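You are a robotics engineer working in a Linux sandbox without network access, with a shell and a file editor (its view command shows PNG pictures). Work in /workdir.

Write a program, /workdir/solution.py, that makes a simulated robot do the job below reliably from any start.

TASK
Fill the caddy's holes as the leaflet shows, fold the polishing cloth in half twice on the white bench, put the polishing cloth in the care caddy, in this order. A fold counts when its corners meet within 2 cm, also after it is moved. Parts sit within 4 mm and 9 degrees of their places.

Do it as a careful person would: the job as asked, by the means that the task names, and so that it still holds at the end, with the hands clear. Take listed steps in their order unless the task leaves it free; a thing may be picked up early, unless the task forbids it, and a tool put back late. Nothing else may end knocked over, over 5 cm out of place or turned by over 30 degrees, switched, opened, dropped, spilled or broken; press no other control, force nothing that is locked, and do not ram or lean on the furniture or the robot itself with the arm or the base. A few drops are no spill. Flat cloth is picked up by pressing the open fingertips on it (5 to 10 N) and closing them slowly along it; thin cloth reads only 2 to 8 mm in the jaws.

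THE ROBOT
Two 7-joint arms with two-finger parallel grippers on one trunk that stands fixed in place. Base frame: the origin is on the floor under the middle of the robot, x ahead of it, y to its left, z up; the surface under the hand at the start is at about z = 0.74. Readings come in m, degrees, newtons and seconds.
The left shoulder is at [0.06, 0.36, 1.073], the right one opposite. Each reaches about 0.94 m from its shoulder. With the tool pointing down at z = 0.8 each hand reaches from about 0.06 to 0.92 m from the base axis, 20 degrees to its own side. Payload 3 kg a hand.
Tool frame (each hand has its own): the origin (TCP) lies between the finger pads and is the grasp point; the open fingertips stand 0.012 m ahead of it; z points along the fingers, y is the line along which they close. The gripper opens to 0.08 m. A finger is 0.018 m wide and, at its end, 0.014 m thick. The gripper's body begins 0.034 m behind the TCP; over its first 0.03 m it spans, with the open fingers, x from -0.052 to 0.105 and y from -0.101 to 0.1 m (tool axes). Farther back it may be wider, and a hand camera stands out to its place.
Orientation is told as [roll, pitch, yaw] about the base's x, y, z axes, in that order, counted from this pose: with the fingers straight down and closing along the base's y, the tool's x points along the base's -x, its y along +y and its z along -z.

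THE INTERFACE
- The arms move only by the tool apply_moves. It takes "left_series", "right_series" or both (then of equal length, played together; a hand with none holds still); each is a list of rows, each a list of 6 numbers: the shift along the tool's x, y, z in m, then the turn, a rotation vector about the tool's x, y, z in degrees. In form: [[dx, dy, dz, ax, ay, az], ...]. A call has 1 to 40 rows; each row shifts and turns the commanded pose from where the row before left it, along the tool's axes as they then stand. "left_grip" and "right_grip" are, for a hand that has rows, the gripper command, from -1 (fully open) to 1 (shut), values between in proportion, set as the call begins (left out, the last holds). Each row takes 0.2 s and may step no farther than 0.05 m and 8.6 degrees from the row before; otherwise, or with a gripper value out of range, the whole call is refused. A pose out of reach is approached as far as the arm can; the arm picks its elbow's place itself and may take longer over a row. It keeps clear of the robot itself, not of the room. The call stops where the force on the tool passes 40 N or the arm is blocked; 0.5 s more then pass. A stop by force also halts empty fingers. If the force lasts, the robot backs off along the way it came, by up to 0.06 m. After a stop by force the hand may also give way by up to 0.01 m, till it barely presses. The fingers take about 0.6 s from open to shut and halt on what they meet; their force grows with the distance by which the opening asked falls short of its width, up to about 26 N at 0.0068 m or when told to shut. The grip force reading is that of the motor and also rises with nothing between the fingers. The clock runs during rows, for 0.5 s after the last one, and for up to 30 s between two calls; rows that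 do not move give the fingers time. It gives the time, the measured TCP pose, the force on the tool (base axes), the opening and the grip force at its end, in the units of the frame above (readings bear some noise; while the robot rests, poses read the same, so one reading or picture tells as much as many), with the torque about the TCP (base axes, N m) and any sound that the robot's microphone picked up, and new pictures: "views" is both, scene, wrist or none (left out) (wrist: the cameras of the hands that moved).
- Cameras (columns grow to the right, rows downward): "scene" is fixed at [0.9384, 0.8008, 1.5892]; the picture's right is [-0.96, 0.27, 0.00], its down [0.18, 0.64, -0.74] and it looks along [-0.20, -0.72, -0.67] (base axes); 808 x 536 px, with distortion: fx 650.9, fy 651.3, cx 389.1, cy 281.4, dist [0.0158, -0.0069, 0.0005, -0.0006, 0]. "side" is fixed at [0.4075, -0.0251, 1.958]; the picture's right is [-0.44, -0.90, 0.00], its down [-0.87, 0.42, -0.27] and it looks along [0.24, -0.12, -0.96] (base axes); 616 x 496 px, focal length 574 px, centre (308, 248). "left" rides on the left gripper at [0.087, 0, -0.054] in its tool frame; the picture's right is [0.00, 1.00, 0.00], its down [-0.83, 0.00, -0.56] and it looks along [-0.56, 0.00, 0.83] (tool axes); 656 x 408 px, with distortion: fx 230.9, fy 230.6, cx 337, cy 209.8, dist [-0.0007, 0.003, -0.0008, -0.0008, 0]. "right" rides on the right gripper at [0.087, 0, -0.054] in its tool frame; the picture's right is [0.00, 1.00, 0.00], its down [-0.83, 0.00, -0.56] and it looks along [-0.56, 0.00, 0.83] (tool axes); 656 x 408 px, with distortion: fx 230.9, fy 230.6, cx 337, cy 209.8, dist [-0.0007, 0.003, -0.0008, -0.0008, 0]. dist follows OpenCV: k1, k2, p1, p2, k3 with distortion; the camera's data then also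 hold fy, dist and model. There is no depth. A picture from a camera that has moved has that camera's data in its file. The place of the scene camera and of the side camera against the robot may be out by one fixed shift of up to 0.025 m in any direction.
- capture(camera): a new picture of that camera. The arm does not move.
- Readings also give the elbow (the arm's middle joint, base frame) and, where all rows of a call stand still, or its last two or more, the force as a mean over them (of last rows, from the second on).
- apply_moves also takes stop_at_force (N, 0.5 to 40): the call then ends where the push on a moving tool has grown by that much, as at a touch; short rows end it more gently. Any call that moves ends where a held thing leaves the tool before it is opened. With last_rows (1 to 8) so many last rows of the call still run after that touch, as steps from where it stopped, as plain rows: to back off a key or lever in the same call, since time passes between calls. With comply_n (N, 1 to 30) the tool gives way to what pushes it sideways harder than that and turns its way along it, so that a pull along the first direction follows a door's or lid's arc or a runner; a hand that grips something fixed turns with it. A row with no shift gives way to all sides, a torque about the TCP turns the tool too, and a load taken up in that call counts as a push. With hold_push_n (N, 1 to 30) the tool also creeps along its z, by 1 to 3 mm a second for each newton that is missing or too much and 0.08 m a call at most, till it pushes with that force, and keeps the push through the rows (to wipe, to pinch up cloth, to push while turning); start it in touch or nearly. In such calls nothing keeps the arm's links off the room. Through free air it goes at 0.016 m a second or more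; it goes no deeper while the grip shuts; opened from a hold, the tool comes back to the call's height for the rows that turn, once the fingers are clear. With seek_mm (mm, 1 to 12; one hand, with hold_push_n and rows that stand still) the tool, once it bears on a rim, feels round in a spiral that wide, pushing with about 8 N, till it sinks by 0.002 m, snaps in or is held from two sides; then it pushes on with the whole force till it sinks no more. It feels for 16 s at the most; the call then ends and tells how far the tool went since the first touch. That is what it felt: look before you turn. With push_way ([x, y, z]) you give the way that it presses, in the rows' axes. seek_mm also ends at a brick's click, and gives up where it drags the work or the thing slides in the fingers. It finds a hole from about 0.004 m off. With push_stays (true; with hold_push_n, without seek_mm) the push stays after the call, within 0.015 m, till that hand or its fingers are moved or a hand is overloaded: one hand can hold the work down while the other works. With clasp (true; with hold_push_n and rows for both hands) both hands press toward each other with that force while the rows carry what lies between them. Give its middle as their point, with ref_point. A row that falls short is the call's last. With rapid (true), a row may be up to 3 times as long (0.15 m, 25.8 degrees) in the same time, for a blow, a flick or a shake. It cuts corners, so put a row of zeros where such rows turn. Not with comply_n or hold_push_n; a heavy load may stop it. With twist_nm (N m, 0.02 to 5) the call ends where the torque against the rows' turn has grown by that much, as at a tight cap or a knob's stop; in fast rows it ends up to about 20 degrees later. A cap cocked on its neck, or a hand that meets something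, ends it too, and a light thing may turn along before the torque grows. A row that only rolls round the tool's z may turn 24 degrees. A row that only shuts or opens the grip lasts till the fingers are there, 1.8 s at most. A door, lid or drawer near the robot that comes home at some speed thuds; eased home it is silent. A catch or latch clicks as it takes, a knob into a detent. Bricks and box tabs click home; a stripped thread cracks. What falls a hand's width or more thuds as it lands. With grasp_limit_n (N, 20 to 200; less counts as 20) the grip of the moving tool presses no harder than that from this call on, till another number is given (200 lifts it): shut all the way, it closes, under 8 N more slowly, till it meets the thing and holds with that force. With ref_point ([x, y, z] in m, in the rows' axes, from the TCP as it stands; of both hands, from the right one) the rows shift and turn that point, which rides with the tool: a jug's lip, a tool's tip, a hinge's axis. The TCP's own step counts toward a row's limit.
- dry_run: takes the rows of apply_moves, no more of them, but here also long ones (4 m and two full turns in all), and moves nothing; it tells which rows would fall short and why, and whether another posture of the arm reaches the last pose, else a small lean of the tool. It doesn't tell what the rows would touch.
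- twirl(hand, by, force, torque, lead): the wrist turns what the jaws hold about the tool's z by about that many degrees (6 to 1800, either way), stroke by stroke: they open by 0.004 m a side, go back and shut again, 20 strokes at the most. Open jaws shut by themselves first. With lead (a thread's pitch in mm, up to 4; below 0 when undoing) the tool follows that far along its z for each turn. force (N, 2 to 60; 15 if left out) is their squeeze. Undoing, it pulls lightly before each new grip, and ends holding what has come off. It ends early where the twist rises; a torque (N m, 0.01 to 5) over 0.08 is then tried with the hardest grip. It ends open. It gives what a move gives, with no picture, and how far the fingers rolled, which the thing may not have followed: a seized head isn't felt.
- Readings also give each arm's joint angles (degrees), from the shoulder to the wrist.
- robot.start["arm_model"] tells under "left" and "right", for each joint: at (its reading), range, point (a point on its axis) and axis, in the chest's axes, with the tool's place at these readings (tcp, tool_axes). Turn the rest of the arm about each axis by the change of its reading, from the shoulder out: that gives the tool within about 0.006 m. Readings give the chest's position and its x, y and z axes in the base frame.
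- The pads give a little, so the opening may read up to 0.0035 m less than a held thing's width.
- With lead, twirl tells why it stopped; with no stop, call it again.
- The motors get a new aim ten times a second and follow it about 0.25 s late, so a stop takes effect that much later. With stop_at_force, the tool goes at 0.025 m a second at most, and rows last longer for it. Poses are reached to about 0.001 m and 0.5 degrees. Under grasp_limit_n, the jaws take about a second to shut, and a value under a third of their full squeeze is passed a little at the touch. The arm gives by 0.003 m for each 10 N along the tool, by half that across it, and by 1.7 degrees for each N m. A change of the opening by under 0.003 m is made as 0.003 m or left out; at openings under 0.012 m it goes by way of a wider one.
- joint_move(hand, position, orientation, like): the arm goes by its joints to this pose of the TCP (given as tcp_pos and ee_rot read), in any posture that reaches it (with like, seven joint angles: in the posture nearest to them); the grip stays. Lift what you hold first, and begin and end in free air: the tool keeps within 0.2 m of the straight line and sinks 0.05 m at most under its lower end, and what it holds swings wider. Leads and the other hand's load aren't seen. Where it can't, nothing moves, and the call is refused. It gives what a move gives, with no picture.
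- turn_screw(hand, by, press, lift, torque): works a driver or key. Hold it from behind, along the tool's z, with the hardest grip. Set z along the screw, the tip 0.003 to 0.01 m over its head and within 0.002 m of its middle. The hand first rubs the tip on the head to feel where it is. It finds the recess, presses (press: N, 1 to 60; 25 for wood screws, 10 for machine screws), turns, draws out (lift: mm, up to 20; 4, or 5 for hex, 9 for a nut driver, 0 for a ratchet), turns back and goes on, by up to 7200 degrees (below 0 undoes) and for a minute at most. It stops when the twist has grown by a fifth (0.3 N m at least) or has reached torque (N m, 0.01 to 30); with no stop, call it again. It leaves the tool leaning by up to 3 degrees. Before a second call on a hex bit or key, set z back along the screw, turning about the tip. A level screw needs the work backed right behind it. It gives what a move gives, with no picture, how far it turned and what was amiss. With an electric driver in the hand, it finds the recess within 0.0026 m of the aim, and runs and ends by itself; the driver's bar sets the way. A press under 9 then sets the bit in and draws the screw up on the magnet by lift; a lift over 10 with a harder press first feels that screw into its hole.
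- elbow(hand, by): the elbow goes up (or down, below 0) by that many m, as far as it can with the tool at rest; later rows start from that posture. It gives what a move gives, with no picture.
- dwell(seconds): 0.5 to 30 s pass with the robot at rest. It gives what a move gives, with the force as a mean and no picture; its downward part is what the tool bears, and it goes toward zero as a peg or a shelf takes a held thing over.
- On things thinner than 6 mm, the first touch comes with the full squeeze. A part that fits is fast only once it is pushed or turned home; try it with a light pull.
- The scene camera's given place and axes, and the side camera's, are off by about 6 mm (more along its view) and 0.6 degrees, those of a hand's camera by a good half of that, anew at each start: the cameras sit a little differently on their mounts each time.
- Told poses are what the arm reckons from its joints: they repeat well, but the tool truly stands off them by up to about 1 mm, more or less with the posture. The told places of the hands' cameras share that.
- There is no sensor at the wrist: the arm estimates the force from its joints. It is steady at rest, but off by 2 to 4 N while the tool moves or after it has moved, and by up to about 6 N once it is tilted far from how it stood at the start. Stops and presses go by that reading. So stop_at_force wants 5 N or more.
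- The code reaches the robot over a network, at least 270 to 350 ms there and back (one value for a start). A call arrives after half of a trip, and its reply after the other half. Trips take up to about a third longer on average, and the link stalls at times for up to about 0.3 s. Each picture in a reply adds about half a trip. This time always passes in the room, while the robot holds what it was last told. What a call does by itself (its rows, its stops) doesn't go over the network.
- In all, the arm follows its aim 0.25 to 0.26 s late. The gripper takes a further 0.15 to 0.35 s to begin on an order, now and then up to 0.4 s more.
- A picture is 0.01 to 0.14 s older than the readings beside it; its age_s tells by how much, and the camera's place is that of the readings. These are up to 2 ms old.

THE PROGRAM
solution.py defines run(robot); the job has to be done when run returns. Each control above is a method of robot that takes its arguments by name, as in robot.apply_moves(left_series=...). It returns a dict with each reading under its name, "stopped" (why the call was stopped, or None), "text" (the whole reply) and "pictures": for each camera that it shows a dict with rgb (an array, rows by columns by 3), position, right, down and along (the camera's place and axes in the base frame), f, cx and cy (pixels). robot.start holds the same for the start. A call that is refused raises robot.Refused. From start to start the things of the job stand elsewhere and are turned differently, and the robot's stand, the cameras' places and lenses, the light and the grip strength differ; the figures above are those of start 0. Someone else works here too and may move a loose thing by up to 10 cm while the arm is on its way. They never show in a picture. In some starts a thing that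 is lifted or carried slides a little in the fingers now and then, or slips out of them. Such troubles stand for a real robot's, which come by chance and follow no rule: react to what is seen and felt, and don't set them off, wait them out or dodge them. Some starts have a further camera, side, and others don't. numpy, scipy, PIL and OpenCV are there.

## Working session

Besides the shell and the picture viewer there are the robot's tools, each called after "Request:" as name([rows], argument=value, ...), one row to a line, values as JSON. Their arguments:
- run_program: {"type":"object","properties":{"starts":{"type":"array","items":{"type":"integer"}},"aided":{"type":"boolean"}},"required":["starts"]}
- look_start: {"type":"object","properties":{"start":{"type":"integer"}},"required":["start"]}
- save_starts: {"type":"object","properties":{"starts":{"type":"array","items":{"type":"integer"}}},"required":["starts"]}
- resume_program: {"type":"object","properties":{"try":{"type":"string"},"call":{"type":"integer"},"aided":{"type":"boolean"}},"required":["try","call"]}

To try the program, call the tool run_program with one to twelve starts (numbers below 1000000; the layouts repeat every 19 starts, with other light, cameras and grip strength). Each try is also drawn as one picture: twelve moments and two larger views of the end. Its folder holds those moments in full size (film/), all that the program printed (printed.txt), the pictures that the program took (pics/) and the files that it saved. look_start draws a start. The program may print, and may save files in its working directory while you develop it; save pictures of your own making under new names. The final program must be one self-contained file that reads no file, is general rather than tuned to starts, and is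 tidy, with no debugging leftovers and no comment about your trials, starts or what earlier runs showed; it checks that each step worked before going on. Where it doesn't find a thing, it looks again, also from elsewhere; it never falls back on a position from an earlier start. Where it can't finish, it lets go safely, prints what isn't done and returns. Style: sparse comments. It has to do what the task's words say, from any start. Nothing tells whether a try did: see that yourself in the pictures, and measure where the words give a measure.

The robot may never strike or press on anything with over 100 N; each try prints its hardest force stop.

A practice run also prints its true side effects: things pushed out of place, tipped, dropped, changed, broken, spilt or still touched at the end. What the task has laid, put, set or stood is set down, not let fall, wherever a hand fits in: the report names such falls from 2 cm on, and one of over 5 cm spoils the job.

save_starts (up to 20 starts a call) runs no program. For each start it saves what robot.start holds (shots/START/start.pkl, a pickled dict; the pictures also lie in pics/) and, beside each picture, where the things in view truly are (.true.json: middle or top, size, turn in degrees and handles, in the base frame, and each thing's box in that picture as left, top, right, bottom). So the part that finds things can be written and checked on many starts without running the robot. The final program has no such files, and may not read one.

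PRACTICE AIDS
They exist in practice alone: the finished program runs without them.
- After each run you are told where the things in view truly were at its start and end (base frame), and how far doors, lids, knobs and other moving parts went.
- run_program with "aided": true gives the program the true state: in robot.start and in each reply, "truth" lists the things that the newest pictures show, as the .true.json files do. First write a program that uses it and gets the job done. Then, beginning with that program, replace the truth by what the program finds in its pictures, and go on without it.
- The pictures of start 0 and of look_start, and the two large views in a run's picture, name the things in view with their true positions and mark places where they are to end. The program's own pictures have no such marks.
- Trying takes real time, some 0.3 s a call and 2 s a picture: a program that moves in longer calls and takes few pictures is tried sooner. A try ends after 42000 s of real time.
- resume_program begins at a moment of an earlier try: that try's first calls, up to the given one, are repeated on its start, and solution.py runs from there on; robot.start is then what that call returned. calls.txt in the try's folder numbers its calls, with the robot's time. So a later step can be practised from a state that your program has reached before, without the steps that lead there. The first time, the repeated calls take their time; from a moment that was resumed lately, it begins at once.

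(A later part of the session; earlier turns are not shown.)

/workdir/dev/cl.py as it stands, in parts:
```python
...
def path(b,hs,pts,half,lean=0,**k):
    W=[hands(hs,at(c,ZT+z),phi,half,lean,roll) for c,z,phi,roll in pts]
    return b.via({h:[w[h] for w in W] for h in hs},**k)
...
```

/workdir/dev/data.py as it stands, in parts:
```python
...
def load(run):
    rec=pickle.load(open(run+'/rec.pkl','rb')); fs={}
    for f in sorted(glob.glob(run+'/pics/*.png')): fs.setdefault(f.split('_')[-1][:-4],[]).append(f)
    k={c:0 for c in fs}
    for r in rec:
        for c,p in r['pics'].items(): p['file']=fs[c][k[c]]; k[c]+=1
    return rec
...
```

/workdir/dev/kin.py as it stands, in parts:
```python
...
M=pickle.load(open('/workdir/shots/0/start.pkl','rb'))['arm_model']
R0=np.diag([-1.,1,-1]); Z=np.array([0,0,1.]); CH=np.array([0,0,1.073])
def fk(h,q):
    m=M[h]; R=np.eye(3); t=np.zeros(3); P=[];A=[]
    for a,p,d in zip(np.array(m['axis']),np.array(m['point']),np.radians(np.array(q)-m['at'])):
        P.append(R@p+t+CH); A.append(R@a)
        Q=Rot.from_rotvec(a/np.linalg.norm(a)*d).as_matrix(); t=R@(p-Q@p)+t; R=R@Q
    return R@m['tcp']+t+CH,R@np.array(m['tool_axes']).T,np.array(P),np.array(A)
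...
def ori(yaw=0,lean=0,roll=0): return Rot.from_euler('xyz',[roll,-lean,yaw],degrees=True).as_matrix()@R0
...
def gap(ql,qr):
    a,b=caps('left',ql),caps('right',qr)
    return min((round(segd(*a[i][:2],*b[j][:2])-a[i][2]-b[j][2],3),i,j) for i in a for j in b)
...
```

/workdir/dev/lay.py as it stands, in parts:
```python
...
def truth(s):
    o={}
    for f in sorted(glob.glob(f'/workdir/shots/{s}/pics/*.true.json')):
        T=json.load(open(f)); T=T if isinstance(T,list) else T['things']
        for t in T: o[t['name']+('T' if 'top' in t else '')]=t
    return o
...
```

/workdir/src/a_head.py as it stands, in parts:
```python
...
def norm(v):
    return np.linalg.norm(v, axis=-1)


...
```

```bash
cd /workdir; cat dev/lay.py | head -30; python - <<'E'
import sys; sys.path.insert(0,'dev')
from lay import truth
import numpy as np
for n in range(19):
    T=truth(n); c=T['polishing cloth']; C=np.array(c['own_corners']); d=C[0]+C[3]-C[1]-C[2]
    b=T['white benchT']
    print(n,'edge %.2f'%(b['top'][0]-.35),'by',b['top'][1],b.get('size'),'cloth',np.round(c['centre'][:2],2),'yaw %.0f'%np.degrees(np.arctan2(d[1],d[0])),'caddy',np.round(T['care caddy']['centre'][:2],2),round(T['care caddy']['yaw']),'holder',np.round(T['marker holder']['centre'][:2],2),round(T['marker holder']['yaw']))
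E
```

```text
import json,glob,numpy as np
def truth(s):
    o={}
    for f in sorted(glob.glob(f'/workdir/shots/{s}/pics/*.true.json')):
        T=json.load(open(f)); T=T if isinstance(T,list) else T['things']
        for t in T: o[t['name']+('T' if 'top' in t else '')]=t
    return o
if __name__=='__main__':
  for s in range(19):
    T=truth(s); P=lambda n:np.array(T[n].get('centre',T[n].get('top')))
    ymax=max(P(n)[1] for n in T if any(k in n for k in('bottle','crayon','brush','touch')))
    lf=[n for n in T if 'leaf' in n][0]
    print(s,'x0 %.2f by %.2f'%(P('white benchT')[0]-.33,P('white benchT')[1]),'cloth',P('polishing cloth')[:2].round(2),'holder',P('marker holder')[:2].round(2),round(T['marker holder'].get('yaw',0)),'caddy',P('care caddy')[:2].round(2),round(T['care caddy'].get('yaw',0)),'leaf',P(lf)[:2].round(2),round(T[lf].get('yaw',0)),'partsy %.2f'%ymax)
0 edge 0.46 by -0.015 [0.9, 0.66] cloth [0.68 0.18] yaw 97 caddy [ 0.64 -0.28] -7 holder [ 0.57 -0.08] -99
1 edge 0.36 by -0.015 [0.9, 0.66] cloth [0.61 0.21] yaw 85 caddy [ 0.58 -0.3 ] -93 holder [ 0.6 -0.1] -78
2 edge 0.36 by -0.015 [0.9, 0.66] cloth [0.58 0.2 ] yaw 88 caddy [ 0.57 -0.26] -89 holder [ 0.5  -0.06] -85
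3 edge 0.41 by 0.035 [0.9, 0.66] cloth [0.63 0.25] yaw 86 caddy [ 0.67 -0.27] -90 holder [ 0.59 -0.06] -78
4 edge 0.46 by -0.115 [0.9, 0.66] cloth [0.68 0.07] yaw 87 caddy [ 0.67 -0.41] -79 holder [ 0.61 -0.2 ] -100
5 edge 0.46 by -0.015 [0.9, 0.66] cloth [0.68 0.15] yaw 94 caddy [ 0.62 -0.28] -90 holder [ 0.57 -0.07] -104
6 edge 0.41 by -0.115 [0.9, 0.66] cloth [0.63 0.09] yaw 93 caddy [ 0.62 -0.38] -177 holder [ 0.52 -0.17] -100
7 edge 0.46 by -0.065 [0.9, 0.66] cloth [0.69 0.12] yaw 99 caddy [ 0.66 -0.37] 84 holder [ 0.6  -0.16] -96
8 edge 0.41 by 0.085 [0.9, 0.66] cloth [0.64 0.28] yaw 91 caddy [ 0.61 -0.18] -104 holder [0.59 0.01] -86
9 edge 0.41 by -0.065 [0.9, 0.66] cloth [0.63 0.17] yaw 98 caddy [ 0.6  -0.37] 4 holder [ 0.54 -0.12] -106
10 edge 0.36 by -0.065 [0.9, 0.66] cloth [0.58 0.1 ] yaw 94 caddy [ 0.53 -0.33] -84 holder [ 0.46 -0.12] -108
11 edge 0.36 by -0.015 [0.9, 0.66] cloth [0.58 0.15] yaw 94 caddy [ 0.6 -0.3] 61 holder [ 0.47 -0.07] -91
12 edge 0.31 by -0.065 [0.9, 0.66] cloth [0.5 0.1] yaw 90 caddy [ 0.47 -0.32] -92 holder [ 0.46 -0.14] -86
13 edge 0.46 by 0.035 [0.9, 0.66] cloth [0.67 0.25] yaw 80 caddy [ 0.63 -0.24] -93 holder [ 0.64 -0.04] -99
14 edge 0.46 by -0.015 [0.9, 0.66] cloth [0.68 0.15] yaw 94 caddy [ 0.64 -0.26] -95 holder [ 0.57 -0.07] -80
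15 edge 0.36 by 0.085 [0.9, 0.66] cloth [0.58 0.25] yaw 94 caddy [ 0.54 -0.2 ] -91 holder [ 0.57 -0.02] -94
16 edge 0.51 by 0.085 [0.9, 0.66] cloth [0.73 0.25] yaw 94 caddy [ 0.69 -0.2 ] 99 holder [0.62 0.02] -75
17 edge 0.36 by 0.035 [0.9, 0.66] cloth [0.58 0.24] yaw 91 caddy [ 0.55 -0.25] -171 holder [0.54 0.02] -93
18 edge 0.51 by -0.115 [0.9, 0.66] cloth [0.75 0.09] yaw 95 caddy [ 0.74 -0.35] -176 holder [ 0.64 -0.16] -91
```

```bash
cd /workdir; cat > dev/dik.py <<'E'
import numpy as np,re,glob,sys
from kin import *
def jac(h,q):
    p,R,P,A=fk(h,q); return p,R,np.vstack([np.cross(A,p-P).T,A.T])
def step(h,q,p1,R1,n=40,k=0.0,home=None,W=np.ones(7),damp=1e-4):
    p0,R0_,_=jac(h,q); w=Rot.from_matrix(R1@R0_.T).as_rotvec(); q=np.array(q,float); lo,hi=np.array(M[h]['range']).T
    for i in range(1,n+4):
        u=min(i/n,1); p,R,J=jac(h,q); e=np.r_[p0+(p1-p0)*u-p,Rot.from_matrix(Rot.from_rotvec(w*u).as_matrix()@R0_@R.T).as_rotvec()]
        Jp=(W[:,None]*J.T)@np.linalg.inv(J@(W[:,None]*J.T)+damp*np.eye(6)); d=Jp@e
        if k: d+=(np.eye(7)-Jp@J)@np.radians(home-q)*k
        q=np.clip(q+np.degrees(d),lo,hi)
    return q
def calls(f):
    o=[]
    for l in open(f):
        m=re.match(r'  (.*) ([lr]) (\[.*?\]) (\[.*?\]) F .* w \S+ (\S+) J (\[.*?\])',l)
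        if m: o.append((m[1],'left' if m[2]=='l' else 'right',np.array(eval(m[3])),Rot.from_euler('xyz',eval(m[4]),degrees=True).as_matrix()@R0,float(m[5]),np.array(eval(m[6]),float)))
    return o
if __name__=='__main__':
  print({h:M[h]['range'] for h in ['left']}); print(np.round(M['left']['point'],3),np.round(M['left']['axis'],2),M['left']['at'])
  for s in (392,384,395):
    last={}
    for t,h,p,R,c,q in calls(f'/workdir/runs/023_start{s}/log.txt'):
        if h in last and t in('lay','apart','strip','to scoop','low','upright','lift','arc') and abs(q-last[h]).max()>8:
            print(s,t,h[0],last[h].astype(int),'->',q.astype(int),'pinv',step(h,last[h],p,R).round().astype(int))
        last[h]=q
E
cd dev; python dik.py | cut -c1-170
```

```text
{'left': [[-164.0, 164.0], [-99.0, 99.0], [-164.0, 164.0], [6.0, 174.0], [-164.0, 164.0], [-33.0, 179.0], [-209.0, 119.0]]}
[[ 0.06   0.36   0.   ]
 [ 0.06   0.36   0.   ]
 [-0.001  0.377  0.31 ]
 [ 0.074  0.347  0.326]
 [ 0.426  0.21   0.218]
 [ 0.426  0.21   0.218]
 [ 0.509  0.179  0.111]] [[ 0.    0.   -1.  ]
 [ 0.27  0.96  0.  ]
 [ 0.19 -0.05 -0.98]
 [ 0.37  0.93  0.02]
 [-0.82  0.32  0.47]
 [ 0.36  0.93  0.  ]
 [ 0.   -0.    1.  ]] [15.93, -11.5, 5.78, 129.47, 1.3, 62.0, 20.98]
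392 lay l [  40   37   -3   96  -42   91 -126] -> [  20   45   16  104  -20   34 -132] pinv [  22   45   14  104  -18   34 -133]
392 lay r [ 64  16   0 124 -16  36  77] -> [ 68  24 -16 149 -30   3  83] pinv [ 67  24 -15 148 -33   4  86]
392 lay l [  20   45   16  103  -20   35 -132] -> [  15   29   22  106  -14   47 -136] pinv [  16   29   21  106  -14   47 -136]
392 lay r [ 68  24 -16 148 -30   3  83] -> [ 64  -3 -10 153 -20  26  72] pinv [ 64  -3 -10 153 -20  26  72]
392 apart l [  15   29   22  106  -14   47 -136] -> [  0  -6  10 140   2  46 -80] pinv [  3  -6   8 140   1  46 -80]
392 apart r [ 64  -3 -10 153 -20  26  72] -> [ 76 -18 -40 145 -15  50 -44] pinv [ 69 -17 -34 145 -12  50 -46]
392 strip l [  0  -6  10 140   2  46 -81] -> [-12 -15  -3 137  -1  58 -75] pinv [-13 -15  -2 137   0  58 -75]
392 strip r [ 76 -18 -40 145 -15  50 -44] -> [ 83  23 -35 102  -1  74 -42] pinv [ 82  23 -34 102  -1  74 -42]
392 strip r [ 83  23 -35 102  -1  74 -42] -> [ 66 -37 -43 156 -29  56 -43] pinv [ 66 -37 -44 156 -30  56 -43]
392 to scoop l [-12 -15  -3 137  -1  58 -75] -> [-34 -26 112 168  58  -5 -67] pinv [-30 -26  93 173  -3  -6 -20]
392 low l [-34 -26 112 168  58  -5 -67] -> [-85 -37 154 163  25 -27 -39] pinv [-88 -36 157 162  30 -28 -44]
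392 upright l [-77 -35 145 165  19 -24 -33] -> [ -97  -40  131  135 -115  -33   71] pinv [-132  -15  164  162    4    3  -47]
392 to scoop r [ 66 -37 -43 156 -29  56 -43] -> [  63    6  -12  152 -102   14   58] pinv [  64    6  -14  152 -102   13   58]
392 low r [  63    6  -12  152 -102   14   58] -> [  59   26   -6  140 -130   17   90] pinv [  58   26   -5  140 -130   17   89]
392 upright r [  60   24   -8  141 -127   16   87] -> [  62   34  -22  128 -122  -23   79] pinv [  61   34  -21  127 -124  -23   81]
392 lift l [ -97  -40  131  135 -115  -33   71] -> [-114  -27  150  126 -155  -33  107] pinv [ -99  -32  131  129 -138  -33   90]
392 lift r [  62   34  -22  128 -122  -23   79] -> [  67   30  -29  121 -138  -33   96] pinv [  72   31  -35  122 -133  -33   92]
392 low r [  59   32  -13  111 -165  -30  120] -> [ 115   62  -59  116 -120  -26  114] pinv [ 113   60  -56  115 -127  -24  119]
384 lay l [   1   55   40   70  -60   92 -134] -> [   3   76   47   59  -53   64 -132] pinv [   3   76   48   59  -54   64 -132]
384 lay r [ 58  27  -6 108  -8  40  59] -> [ 52  32 -10 132 -10  10  52] pinv [ 51  31 -10 132 -11  10  54]
384 lay l [   3   76   47   59  -53   64 -132] -> [  -1   64   54   63  -49   74 -132] pinv [   0   64   53   63  -48   73 -132]
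384 lay r [ 52  32 -10 132  -9  10  53] -> [ 53  11 -11 135 -10  27  51] pinv [ 53  11 -11 135 -10  27  51]
384 apart l [  -1   64   54   63  -49   74 -132] -> [-42  29  56 108 -28  58 -64] pinv [-41  28  55 108 -27  58 -64]
384 apart r [ 53  11 -11 135 -10  27  51] -> [ 39   7 -14 120   2  53 -66] pinv [ 34   7  -8 120   1  53 -65]
384 strip l [-42  29  56 108 -28  58 -64] -> [-68 -23  49 136  20  61 -91] pinv [-67 -23  49 136  20  61 -91]
384 strip r [ 39   7 -14 120   2  53 -66] -> [ 51  40 -12  70  -8  84 -47] pinv [ 50  40 -11  70  -8  84 -47]
384 strip r [ 51  40 -12  70  -8  84 -47] -> [ 34  -2 -18 133  -1  50 -73] pinv [ 37  -2 -21 133  -1  50 -73]
384 to scoop l [-68 -23  49 136  20  61 -91] -> [-83 -24 133 153  41  -8 -76] pinv [-83 -24 133 153  43  -8 -78]
384 low l [-83 -24 133 153  41  -8 -76] -> [-112  -39  157  146   21  -22  -58] pinv [-116  -39  162  145   28  -23  -66]
384 upright l [-107  -37  152  148   15  -20  -53] -> [-115  -30  153  137   39   21  -85] pinv [-130  -27  164  138   21   17  -73]
384 to scoop r [ 34  -2 -18 133  -1  50 -73] -> [ 74  16 -41 146 -43  -5 -12] pinv [ 71  16 -39 145 -50  -5  -6]
384 upright r [ 73  16 -40 146 -43  -5 -12] -> [ 16  12  21 139  10  24 -62] pinv [ 17  12  19 139  10  24 -63]
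395 lay l [  36   37   -8   98  -46   85 -131] -> [  14   45   14  103  -18   35 -142] pinv [  15   44   13  103  -16   34 -143]
395 lay r [ 96  34 -35 105  14  43  56] -> [ 86  34 -26 133  25  13  42] pinv [ 86  34 -25 133  24  13  42]
395 lay l [  14   44   14  104  -18   34 -142] -> [  10   29   19  106  -13   47 -144] pinv [  10   29   18  106  -12   47 -145]
395 lay r [ 87  34 -26 133  24  13  42] -> [105  14 -49 137   4  29  55] pinv [106  14 -49 137   4  29  54]
395 apart l [  10   29   19  106  -13   47 -144] -> [ -4   1   6 132   0  47 -89] pinv [ -2   1   3 132   0  47 -89]
395 apart r [105  14 -49 137   4  29  55] -> [130 -13 -90 129 -16  53 -40] pinv [ 89   0 -51 129   0  51 -52]
395 strip l [ -4   1   6 132   0  47 -89] -> [-13 -15  -2 137  -1  58 -74] pinv [-14 -15  -2 137  -1  58 -74]
395 strip r [130 -13 -90 129 -16  53 -40] -> [ 86  48 -52  73  21  88 -52] pinv [164 -63 -97  82 -65 107  -7]
395 strip r [ 86  48 -52  73  21  88 -52] -> [ 148   26 -119  143   29   54  -82] pinv [ 96 -30 -64 143 -32  56 -36]
395 to scoop l [-13 -15  -2 137  -1  58 -74] -> [   1   -4   26  162 -111   12   47] pinv [-47 -22  93 174  -1 -17 -38]
395 low l [   1   -4   26  162 -111   12   47] -> [   4   23   24  153 -135   28   67] pinv [   1   23   26  153 -135   29   66]
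395 upright l [   4   19   24  154 -133   26   66] -> [ -4  20  24 156 -56  10 -17] pinv [ -6  20  24 156 -57  10 -16]
395 to scoop r [ 148   26 -119  143   29   54  -82] -> [117  31 -45 144  57  -5 -71] pinv [116  30 -45 145  51  -6 -66]
395 low r [117  31 -45 144  57  -5 -71] -> [ 82  41 -12 137  45 -21 -64] pinv [ 81  41 -12 137  46 -21 -66]
395 upright r [ 85  39 -15 138  46 -20 -65] -> [ 63  29  -5 134  42  11 -72] pinv [ 62  29  -4 134  40  11 -71]
395 lift l [ -4  20  24 156 -56  10 -17] -> [-70  15  92 151 -29  32 -43] pinv [-34  -3  61 153   5  29 -67]
395 lift r [ 63  29  -5 134  42  11 -72] -> [ 66  17 -19 129  25  29 -63] pinv [ 67  17 -19 129  26  29 -63]
395 arc l [-70  15  92 151 -29  32 -43] -> [-23  45  40 117 -50  36 -38] pinv [-23  45  41 117 -51  37 -38]
395 arc r [ 66  17 -19 129  25  29 -63] -> [ 50  48 -14  97  35  34 -78] pinv [ 49  47 -13  98  33  33 -77]
395 to scoop r [ 67  30 -12  92  -5  75 -32] -> [ 89  28 -26 123 -36  24   9] pinv [ 88  28 -25 123 -37  25  10]
395 low r [ 89  28 -26 123 -36  24   9] -> [ 86  44 -25 117 -37  15  15] pinv [ 87  44 -26 117 -36  14  14]
```

```bash
cd /workdir; cat dev/fake.py | head -40; cat > dev/k1.py <<'E'
import numpy as np,sys
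from dik import *
from kin import about as ab
np.set_printoptions(linewidth=200)
X,Y=np.eye(3)[:2]
def side(h,roll=0,lean=0): return ab(Y,-roll)@ori(90 if h=='right' else -90,lean)
def tips(p,R): return p-.012*R[:,2],R
def way(h,e,y,lean,roll=28):
    R=side(h,roll,lean); a=R[:,1]*np.sign(R[0,1]); st=lambda o,z,w=.08:tips(np.array([e-.008-o,y,.7415+z])+a*w/2,R)
    U=side(h,0,lean); s=np.array([e-.008,y,.7415])
    return [st(.035,.08),st(.035,-.005),st(.022,-.025),st(0,.003),st(0,.003,0),tips(s+Z*.007,side(h,roll/2,lean)),tips(s+Z*.007,U)]+[tips(s+X*u+Z*z,U) for u,z in [(.005,.058),(.038,.124),(.07,.133),(.16,.116),(.23,.06),(.27,.01),(.27,.14)]]
def swivel(h,q,deg):
    q=np.array(q,float); p,R,_,_=fk(h,q)
    for i in range(int(abs(deg)/2)):
        J=jac(h,q)[2]; n=np.linalg.svd(J)[2][-1]; P=fk(h,q)[2]; ax=P[4]-P[0]; ax/=np.linalg.norm(ax); t=np.cross(ax,P[3]-P[0])
        d=(fk(h,q+n*.01)[2][3]-P[3])@t/(t@t)/np.radians(.01)
        q=step(h,q+n*2*np.sign(deg)/d,p,R,1)
    return q
def ready(h,p,R,deg):
    s=1 if h=='left' else -1
    q=step(h,[0,-5,0,125,0,60,0],np.array([.55,.36*s,1.06]),R); q=step(h,q,np.array(p),R)
    a,b=swivel(h,q,deg),swivel(h,q,-deg); return a if fk(h,a)[2][3][1]*s>fk(h,b)[2][3][1]*s else b
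def sim(h,q,W):
    Q=[]
    for p,R in W: q=step(h,q,p,R,12); Q.append(q)
    return np.array(Q)
if __name__=='__main__':
  for deg in (20,35,50,65):
    q0={h:ready(h,[.5,.25*s,.95],side(h),deg) for h,s in(('left',1),('right',-.6))}; print(deg,{h:q.round().astype(int).tolist() for h,q in q0.items()},[fk(h,q)[2][3].round(2) for h,q in q0.items()])
    for e,y in [(.31,.1),(.36,.1),(.36,.23),(.41,.1),(.41,.23),(.46,.1),(.46,.18),(.51,.12),(.51,.23)]:
        Q={'left':sim('left',q0['left'],way('left',e,y,0)),'right':sim('right',q0['right'],way('right',e,y-.116,8))}
        print(e,y,*['%s j6 %3d j5 %4d j4 %3d j2 %3d j13 %3d j7 %4d %4d |'%(h[0],Q[h][:,5].min(),abs(Q[h][:,4]).max(),Q[h][:,3].max(),abs(Q[h][:,1]).max(),abs(Q[h][:,[0,2]]).max(),Q[h][:,6].min(),Q[h][:,6].max()) for h in Q],min(gap(a,b) for a,b in zip(Q['left'][[6]*7+list(range(7,14))],Q['right'])))
E
cd dev; time python k1.py
```

```text
# kinematic stand-in to catch programming errors: python dev/fake.py START
import sys,pickle,os,numpy as np,importlib.util
sys.path.insert(0,'/workdir/dev')
from lay import truth
from scipy.spatial.transform import Rotation as Rot
R0=np.diag([-1.,1,-1]); n=int(sys.argv[1])
class F:
    class Refused(Exception): pass
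    def __init__(s):
        s.start=pickle.load(open(f'/workdir/shots/{n%19}/start.pkl','rb')); s.start['truth']=list(truth(n%19).values()); s.r=dict(s.start)
    def dry_run(s,**k):
        assert len(next(iter(k.values())))<=40; return {'text':'every row is in reach'}
    def apply_moves(s,**k):
        r=s.r=dict(s.r); r['stopped']=None; r['text']=''; r['pictures']={c:p for c,p in s.start['pictures'].items() if c in('left','right')} if k.get('views') else {}; ls={len(k[h+'_series']) for h in('left','right') if h+'_series' in k}; assert len(ls)==1 and 1<=min(ls)<=40,ls
        for h in('left','right'):
            if h+'_series' not in k: continue
            p=np.array(r[h+'_tcp_pos']); R=Rot.from_euler('xyz',r[h+'_ee_rot'],degrees=True).as_matrix()@R0
            for w in k[h+'_series']:
                assert np.linalg.norm(w[:3])<=.05 and np.linalg.norm(w[3:])<=8.6
                p=p+R@w[:3]; R=R@Rot.from_rotvec(w[3:],degrees=True).as_matrix()
            r[h+'_tcp_pos']=p.round(4).tolist(); r[h+'_ee_rot']=Rot.from_matrix(R@R0).as_euler('xyz',degrees=True).round(1).tolist()
            if h+'_grip' in k: assert abs(k[h+'_grip'])<=1; r[h+'_grip_width']=max(.002,round((1-k[h+'_grip'])*.04,4))
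        r['clock']+=.2*min(ls)+.8; return r
os.makedirs(f'/tmp/f_start{n}',exist_ok=True); os.chdir(f'/tmp/f_start{n}'); open('log.txt','w')
sp=importlib.util.spec_from_file_location('s','/workdir/solution.py'); m=importlib.util.module_from_spec(sp); sp.loader.exec_module(m); m.run(F())
print(''.join(l for l in open('log.txt') if len(sys.argv)>2 or not l.startswith(' ') or 'File' in l))
20 {'left': [90, -21, -77, 143, -29, 45, -55], 'right': [164, 1, -141, 139, 1, 41, -65]} [array([0.14, 0.45, 1.38]), array([ 0.13, -0.33,  1.39])]
0.31 0.1 l j6 -33 j5  164 j4 163 j2  60 j13  90 j7   42  108 | r j6 -26 j5   40 j4 163 j2  45 j13 138 j7  -43    0 | (np.float64(0.033), 'fore', 'w6')
0.36 0.1 l j6 -33 j5  164 j4 157 j2  71 j13  79 j7   39  108 | r j6  26 j5  124 j4 148 j2  70 j13 164 j7  -28   50 | (np.float64(0.033), 'fore', 'w6')
0.36 0.23 l j6 -33 j5  164 j4 167 j2  60 j13  61 j7   42  106 | r j6  52 j5  128 j4 132 j2  99 j13 164 j7  -20   37 | (np.float64(0.036), 'w7', 'w7')
0.41 0.1 l j6 -33 j5  164 j4 150 j2  84 j13 117 j7   35  119 | r j6  26 j5  123 j4 143 j2  72 j13 164 j7  -34   44 | (np.float64(0.008), 'fore', 'w7')
0.41 0.23 l j6 -33 j5  164 j4 156 j2  74 j13  64 j7   50  100 | r j6  50 j5  126 j4 127 j2  99 j13 164 j7  -27   32 | (np.float64(0.038), 'w7', 'w7')
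0.46 0.1 l j6 -21 j5   21 j4 155 j2  53 j13 100 j7  -64  -27 | r j6  25 j5  121 j4 137 j2  79 j13 164 j7  -39   38 | (np.float64(0.041), 'w7', 'w7')
0.46 0.18 l j6 -33 j5   57 j4 159 j2  52 j13  97 j7  -62   -7 | r j6  39 j5  119 j4 128 j2  93 j13 164 j7  -35   30 | (np.float64(0.041), 'w7', 'w7')
0.51 0.12 l j6  25 j5  117 j4 140 j2  75 j13 164 j7  -49   32 | r j6  28 j5  117 j4 129 j2  90 j13 164 j7  -44   29 | (np.float64(0.041), 'w7', 'w7')
0.51 0.23 l j6 -33 j5   39 j4 158 j2  57 j13  71 j7  -70  -35 | r j6  46 j5  123 j4 116 j2  99 j13 164 j7  -37   20 | (np.float64(0.041), 'w7', 'w7')
35 {'left': [96, -34, -82, 142, -44, 53, -44], 'right': [164, 1, -141, 139, 1, 41, -65]} [array([0.16, 0.52, 1.34]), array([ 0.13, -0.33,  1.39])]
0.31 0.1 l j6 -33 j5  164 j4 163 j2  60 j13  94 j7   42  108 | r j6 -26 j5   40 j4 163 j2  45 j13 138 j7  -43    0 | (np.float64(0.033), 'fore', 'w6')
0.36 0.1 l j6 -33 j5  164 j4 157 j2  71 j13  99 j7   39  108 | r j6  26 j5  124 j4 148 j2  70 j13 164 j7  -28   50 | (np.float64(0.033), 'fore', 'w6')
0.36 0.23 l j6  19 j5  140 j4 169 j2  51 j13 144 j7  -47   48 | r j6  52 j5  128 j4 132 j2  99 j13 164 j7  -20   37 | (np.float64(0.041), 'w7', 'w7')
0.41 0.1 l j6 -27 j5   55 j4 159 j2  51 j13 115 j7  -56    6 | r j6  26 j5  123 j4 143 j2  72 j13 164 j7  -34   44 | (np.float64(0.041), 'w7', 'w7')
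0.41 0.23 l j6   9 j5  137 j4 158 j2  58 j13 145 j7  -48   44 | r j6  50 j5  126 j4 127 j2  99 j13 164 j7  -27   32 | (np.float64(0.041), 'w7', 'w7')
0.46 0.1 l j6  27 j5  118 j4 145 j2  69 j13 164 j7  -43   37 | r j6  25 j5  121 j4 137 j2  79 j13 164 j7  -39   38 | (np.float64(0.041), 'w7', 'w7')
0.46 0.18 l j6  20 j5  127 j4 151 j2  65 j13 156 j7  -48   36 | r j6  39 j5  119 j4 128 j2  93 j13 164 j7  -35   30 | (np.float64(0.041), 'w7', 'w7')
0.51 0.12 l j6  27 j5  117 j4 140 j2  76 j13 164 j7  -49   30 | r j6  28 j5  117 j4 129 j2  90 j13 164 j7  -44   29 | (np.float64(0.041), 'w7', 'w7')
0.51 0.23 l j6  19 j5  128 j4 146 j2  69 j13 156 j7  -56   25 | r j6  46 j5  123 j4 116 j2  99 j13 164 j7  -37   20 | (np.float64(0.041), 'w7', 'w7')
50 {'left': [100, -49, -83, 140, -57, 64, -36], 'right': [164, 1, -141, 139, 1, 41, -65]} [array([0.18, 0.58, 1.29]), array([ 0.13, -0.33,  1.39])]
0.31 0.1 l j6  35 j5  120 j4 163 j2  58 j13 160 j7  -27   54 | r j6 -26 j5   40 j4 163 j2  45 j13 138 j7  -43    0 | (np.float64(0.041), 'w7', 'w7')
0.36 0.1 l j6  40 j5  122 j4 158 j2  64 j13 154 j7  -31   46 | r j6  26 j5  124 j4 148 j2  70 j13 164 j7  -28   50 | (np.float64(0.041), 'w7', 'w7')
0.36 0.23 l j6  39 j5  140 j4 172 j2  61 j13 136 j7  -40   32 | r j6  52 j5  128 j4 132 j2  99 j13 164 j7  -20   37 | (np.float64(0.041), 'w7', 'w7')
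0.41 0.1 l j6  43 j5  122 j4 152 j2  69 j13 156 j7  -35   38 | r j6  26 j5  123 j4 143 j2  72 j13 164 j7  -34   44 | (np.float64(0.041), 'w7', 'w7')
0.41 0.23 l j6  41 j5  137 j4 164 j2  66 j13 140 j7  -43   26 | r j6  50 j5  126 j4 127 j2  99 j13 164 j7  -27   32 | (np.float64(0.041), 'w7', 'w7')
0.46 0.1 l j6  44 j5  120 j4 146 j2  74 j13 161 j7  -40   31 | r j6  25 j5  121 j4 137 j2  79 j13 164 j7  -39   38 | (np.float64(0.041), 'w7', 'w7')
0.46 0.18 l j6  41 j5  129 j4 153 j2  71 j13 150 j7  -44   26 | r j6  39 j5  119 j4 128 j2  93 j13 164 j7  -35   30 | (np.float64(0.041), 'w7', 'w7')
0.51 0.12 l j6  43 j5  120 j4 141 j2  79 j13 164 j7  -47   23 | r j6  28 j5  117 j4 129 j2  90 j13 164 j7  -44   29 | (np.float64(0.041), 'w7', 'w7')
0.51 0.23 l j6  39 j5  129 j4 148 j2  76 j13 151 j7  -52   14 | r j6  46 j5  123 j4 116 j2  99 j13 164 j7  -37   20 | (np.float64(0.041), 'w7', 'w7')
65 {'left': [102, -63, -82, 139, -66, 75, -31], 'right': [164, 1, -141, 139, 1, 41, -65]} [array([0.2 , 0.61, 1.23]), array([ 0.13, -0.33,  1.39])]
0.31 0.1 l j6  51 j5  124 j4 164 j2  69 j13 149 j7  -22   46 | r j6 -26 j5   40 j4 163 j2  45 j13 138 j7  -43    0 | (np.float64(0.041), 'w7', 'w7')
0.36 0.1 l j6  54 j5  125 j4 159 j2  73 j13 147 j7  -27   38 | r j6  26 j5  124 j4 148 j2  70 j13 164 j7  -28   50 | (np.float64(0.041), 'w7', 'w7')
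0.36 0.23 l j6  54 j5  142 j4 174 j2  71 j13 130 j7  -36   21 | r j6  52 j5  128 j4 132 j2  99 j13 164 j7  -20   37 | (np.float64(0.041), 'w7', 'w7')
0.41 0.1 l j6  56 j5  125 j4 154 j2  77 j13 151 j7  -32   31 | r j6  26 j5  123 j4 143 j2  72 j13 164 j7  -34   44 | (np.float64(0.041), 'w7', 'w7')
0.41 0.23 l j6  54 j5  139 j4 166 j2  75 j13 135 j7  -40   15 | r j6  50 j5  126 j4 127 j2  99 j13 164 j7  -27   32 | (np.float64(0.041), 'w7', 'w7')
0.46 0.1 l j6  57 j5  124 j4 147 j2  81 j13 157 j7  -38   24 | r j6  25 j5  121 j4 137 j2  79 j13 164 j7  -39   38 | (np.float64(0.041), 'w7', 'w7')
0.46 0.18 l j6  55 j5  131 j4 155 j2  79 j13 147 j7  -41   17 | r j6  39 j5  119 j4 128 j2  93 j13 164 j7  -35   30 | (np.float64(0.041), 'w7', 'w7')
0.51 0.12 l j6  56 j5  124 j4 142 j2  84 j13 162 j7  -46   17 | r j6  28 j5  117 j4 129 j2  90 j13 164 j7  -44   29 | (np.float64(0.041), 'w7', 'w7')
0.51 0.23 l j6  53 j5  131 j4 150 j2  82 j13 148 j7  -50    5 | r j6  46 j5  123 j4 116 j2  99 j13 164 j7  -37   20 | (np.float64(0.041), 'w7', 'w7')
real	0m4.298s
user	0m4.487s
sys	0m0.016s
```

```bash
cd /workdir/dev; cat > k2.py <<'E'
from k1 import *
def nearest(h,p,R,like):
    lo,hi=np.array(M[h]['range']).T; like=np.array(like,float)
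    def f(q):
        a,B,_,_=fk(h,q); return np.r_[(a-p)*10,Rot.from_matrix(B@R.T).as_rotvec()*2,(q-like)*1e-4]
    return least_squares(f,np.clip(like,lo+1,hi-1),bounds=(lo,hi)).x
def desc(Q): return 'j6 %3d j5 %4d j4 %3d %3d j2 %3d %3d j13 %3d j7 %4d %4d |'%(Q[:,5].min(),abs(Q[:,4]).max(),Q[:,3].min(),Q[:,3].max(),Q[:,1].min(),Q[:,1].max(),abs(Q[:,[0,2]]).max(),Q[:,6].min(),Q[:,6].max())
if __name__=='__main__':
 for like in ([-10,35,45,145,-100,35,20],[-25,45,60,145,-100,45,10],[-40,55,70,145,-100,55,0]):
  print(like)
  for e,y in [(.31,.1),(.36,.1),(.36,.23),(.41,.23),(.46,.1),(.51,.12),(.51,.23)]:
    W={'left':way('left',e,y,0),'right':way('right',e,y-.116,4)}
    q0={h:nearest(h,*W[h][0],np.add(like,[35,0,-20,0,0,0,0] if h=='right' else 0)) for h in W}; Q={h:sim(h,q0[h],W[h]) for h in W}
    print(e,y,*[desc(Q[h]) for h in Q],*min(gap(a,b) for a,b in zip(Q['left'][[6]*7+list(range(7,14))],Q['right'])),*[fk(h,Q[h][4])[2][3].round(2) for h in Q])
  print({h:q.round().astype(int).tolist() for h,q in q0.items()})
E
python k2.py
```

```text
[-10, 35, 45, 145, -100, 35, 20]
0.31 0.1 j6  16 j5  118 j4 115 163 j2  -4  48 j13  98 j7  -35   62 | j6  13 j5  112 j4 108 152 j2   5  50 j13  76 j7  -34   65 | 0.031 w6 w6 [0.25 0.3  1.33] [ 0.22 -0.23  1.33]
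0.36 0.1 j6  18 j5  119 j4 105 157 j2   1  54 j13  85 j7  -38   55 | j6  15 j5  113 j4  98 148 j2   9  55 j13  65 j7  -38   59 | 0.031 w6 w6 [0.27 0.32 1.32] [ 0.24 -0.24  1.32]
0.36 0.23 j6   4 j5  145 j4 116 168 j2 -14  41 j13  55 j7  -86   69 | j6  29 j5   94 j4  76 129 j2  24  67 j13  57 j7  -30   46 | 0.031 w6 w6 [0.23 0.35 1.35] [ 0.26 -0.2   1.27]
0.41 0.23 j6   8 j5  141 j4 105 158 j2  -7  50 j13  81 j7  -82   57 | j6  29 j5   93 j4  59 125 j2  27  74 j13  55 j7  -36   40 | 0.031 w6 w6 [0.25 0.38 1.33] [ 0.27 -0.2   1.26]
0.46 0.1 j6  23 j5  117 j4  80 145 j2  15  66 j13  68 j7  -45   40 | j6  16 j5  110 j4  71 137 j2  17  67 j13  55 j7  -46   46 | 0.031 w6 w6 [0.3  0.36 1.29] [ 0.28 -0.26  1.29]
0.51 0.12 j6  22 j5  116 j4  66 140 j2  20  72 j13  64 j7  -51   33 | j6  20 j5  103 j4  40 128 j2  23  81 j13  52 j7  -54   36 | 0.031 w6 w6 [0.31 0.38 1.28] [ 0.3  -0.26  1.27]
0.51 0.23 j6  11 j5  130 j4  77 144 j2  13  65 j13  62 j7  -59   36 | j6  30 j5   89 j4  19 113 j2  34  82 j13  51 j7  -55   26 | 0.031 w6 w6 [0.29 0.43 1.3 ] [ 0.31 -0.22  1.23]
{'left': [-29, 14, 37, 145, -111, 11, 24], 'right': [18, 35, 32, 114, -77, 33, 16]}
[-25, 45, 60, 145, -100, 45, 10]
0.31 0.1 j6  14 j5  119 j4 115 163 j2  -6  51 j13  95 j7  -32   60 | j6  20 j5  113 j4 108 152 j2   6  54 j13  79 j7  -29   61 | 0.031 w6 w6 [0.27 0.32 1.32] [ 0.26 -0.26  1.32]
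0.36 0.1 j6  46 j5  123 j4 104 159 j2  39  67 j13  87 j7  -29   42 | j6  24 j5  114 j4  97 148 j2  11  59 j13  72 j7  -33   55 | 0.031 w6 w6 [0.32 0.43 1.25] [ 0.27 -0.28  1.31]
0.36 0.23 j6   6 j5  143 j4 116 167 j2 -17  44 j13  67 j7  -91   65 | j6  39 j5  100 j4  75 129 j2  31  72 j13  66 j7  -26   44 | 0.031 w6 w6 [0.24 0.37 1.35] [ 0.3  -0.23  1.25]
0.41 0.23 j6   8 j5  139 j4 104 157 j2   0  52 j13  94 j7  -53   50 | j6  39 j5  100 j4  59 124 j2  34  78 j13  64 j7  -33   39 | 0.031 w6 w6 [0.26 0.42 1.32] [ 0.31 -0.24  1.24]
0.46 0.1 j6  40 j5  120 j4  79 146 j2  32  73 j13  77 j7  -41   32 | j6  26 j5  112 j4  71 137 j2  22  71 j13  64 j7  -42   41 | 0.031 w6 w6 [0.32 0.43 1.25] [ 0.31 -0.31  1.28]
0.51 0.12 j6  37 j5  119 j4  65 140 j2  34  77 j13  73 j7  -48   26 | j6  29 j5  107 j4  39 128 j2  29  84 j13  61 j7  -52   32 | 0.031 w6 w6 [0.33 0.44 1.24] [ 0.33 -0.31  1.26]
0.51 0.23 j6  22 j5  128 j4  76 146 j2  23  70 j13  73 j7  -55   24 | j6  40 j5   97 j4  15 113 j2  41  82 j13  61 j7  -56   26 | 0.031 w6 w6 [0.28 0.5  1.26] [ 0.34 -0.25  1.21]
{'left': [-56, 24, 64, 147, -110, 22, 15], 'right': [5, 42, 47, 113, -85, 42, 18]}
[-40, 55, 70, 145, -100, 55, 0]
0.31 0.1 j6  54 j5  125 j4 113 165 j2  52  71 j13  91 j7  -22   45 | j6  49 j5  120 j4 106 153 j2  47  72 j13  85 j7  -19   49 | 0.031 w6 w6 [0.34 0.45 1.22] [ 0.35 -0.37  1.23]
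0.36 0.1 j6  55 j5  125 j4 103 159 j2  51  73 j13  88 j7  -27   38 | j6  48 j5  120 j4  96 149 j2  44  74 j13  82 j7  -25   43 | 0.031 w6 w6 [0.33 0.47 1.22] [ 0.35 -0.38  1.23]
0.36 0.23 j6  50 j5  141 j4 113 174 j2  53  68 j13  93 j7  -37   24 | j6  51 j5  107 j4  74 129 j2  45  79 j13  75 j7  -23   42 | 0.031 w6 w6 [0.23 0.6  1.21] [ 0.34 -0.27  1.21]
0.41 0.23 j6  50 j5  138 j4 102 166 j2  53  72 j13  89 j7  -41   18 | j6  50 j5  107 j4  58 124 j2  47  83 j13  73 j7  -31   36 | 0.031 w6 w6 [0.24 0.6  1.2 ] [ 0.35 -0.28  1.2 ]
0.46 0.1 j6  53 j5  123 j4  79 147 j2  50  79 j13  81 j7  -38   26 | j6  43 j5  117 j4  69 137 j2  41  79 j13  75 j7  -38   33 | 0.031 w6 w6 [0.33 0.48 1.2 ] [ 0.35 -0.39  1.23]
0.51 0.12 j6  52 j5  123 j4  64 142 j2  51  82 j13  79 j7  -46   19 | j6  43 j5  113 j4  38 128 j2  43  87 j13  71 j7  -50   27 | 0.031 w6 w6 [0.33 0.5  1.2 ] [ 0.35 -0.37  1.21]
0.51 0.23 j6  45 j5  130 j4  75 149 j2  49  78 j13  81 j7  -51   11 | j6  50 j5  105 j4  24 113 j2  51  86 j13  70 j7  -54   24 | 0.031 w6 w6 [0.27 0.58 1.2 ] [ 0.36 -0.29  1.18]
{'left': [-72, 50, 78, 150, -113, 46, 4], 'right': [-5, 52, 61, 113, -94, 53, 18]}
```

```bash
cd /workdir; python - <<'E'
import pickle,glob,numpy as np
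for d in sorted(glob.glob('runs/0[12]*_start*')):
    try: r=pickle.load(open(d+'/rec.pkl','rb'))
    except Exception as e: continue
    if not r or 'truth' not in r[0] or not isinstance(r[0]['truth'],dict): continue
    last={}; out=[]
    for x in r:
        for n,t in x['truth'].items():
            if 'centre' not in t: continue
            c=np.array(t['centre'])
            if n in last and np.linalg.norm(c-last[n])>.006 and abs(c[2]-last[n][2])<.002 and not any(w in x['tag'] for w in ('carry','up ','in ')) and ('cloth' not in n or (x['tag'] in('survey','flat','pinch','over','down') or 'hover' in x['tag'])): out.append((n[:14],x['tag'][:16],np.round((c-last[n])[:2]*1000).astype(int).tolist()))
            last[n]=c
    if out: print(d[5:],out[:3])
E
```

```text
020_start200 [('leg foot', 'survey', [90, -90]), ('leg foot', 'down polish bott', [-90, 90]), ('leg foot', 'over polish bott', [90, -90])]
022_start1 [('leg foot', 'strip', [90, 0])]
022_start101 [('leg foot', 'pinch', [90, -90]), ('leg foot', 'hoist', [-90, 90]), ('leg foot', 'strip', [90, 0])]
022_start20 [('leg foot', 'strip', [90, 0]), ('polishing clot', 'pinch', [-8, -5]), ('leg foot', 'low', [-90, 0])]
022_start25 [('leg foot', 'strip', [90, -90]), ('polishing clot', 'pinch', [-5, -4]), ('leg foot', 'pinch', [-90, 90])]
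022_start39 [('leg foot', 'pinch', [90, 0]), ('leg foot', 'hoist', [-90, 0]), ('leg foot', 'strip', [90, 0])]
022_start44 [('leg foot', 'pinch', [90, -90]), ('leg foot', 'strip', [0, 90]), ('polishing clot', 'pinch', [-14, -10])]
022_start58 [('leg foot', 'flat', [0, 90]), ('leg foot', 'pinch', [90, -90]), ('polishing clot', 'pinch', [-13, -8])]
022_start6 [('leg foot', 'pinch', [0, -90]), ('leg foot', 'hoist', [0, 90]), ('leg foot', 'strip', [90, 0])]
022_start63 [('leg foot', 'strip', [90, -90]), ('polishing clot', 'pinch', [-11, -8]), ('leg foot', 'square', [-90, 90])]
022_start77 [('leg foot', 'strip', [90, 0]), ('leg foot', 'arc', [0, -90]), ('leg foot', 'square', [-90, 90])]
022_start82 [('leg foot', 'strip', [90, -90]), ('polishing clot', 'pinch', [-12, -9]), ('leg foot', 'square', [-90, 90])]
022_start96 [('leg foot', 'strip', [90, 0]), ('polishing clot', 'pinch', [-11, -10]), ('leg foot', 'pinch', [-90, 0])]
023_start383 [('leg foot', 'strip', [0, -90])]
023_start384 [('leg foot', 'pinch', [0, 90]), ('leg foot', 'hoist', [90, -90]), ('leg foot', 'strip', [-90, 0])]
023_start387 [('leg foot', 'strip', [-90, 0])]
023_start388 [('leg foot', 'strip', [0, -90])]
023_start391 [('leg foot', 'pinch', [90, -90]), ('leg foot', 'hoist', [-90, 0]), ('leg foot', 'strip', [0, 90])]
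023_start392 [('leg foot', 'hover red crayon', [0, 90]), ('leg foot', 'hover yellow cra', [0, 90]), ('leg foot', 'flat', [0, 90])]
023_start393 [('leg foot', 'strip', [0, -90])]
023_start394 [('leg foot', 'strip', [-90, 90])]
023_start395 [('leg foot', 'pinch', [90, 0]), ('leg foot', 'strip', [-90, 0])]
023_start396 [('polishing clot', 'flat', [-35, -36]), ('leg foot', 'strip', [90, 0])]
023_start397 [('leg foot', 'pinch', [0, 90]), ('leg foot', 'hoist', [0, -90])]
023_start398 [('leg foot', 'strip', [90, -90])]
```

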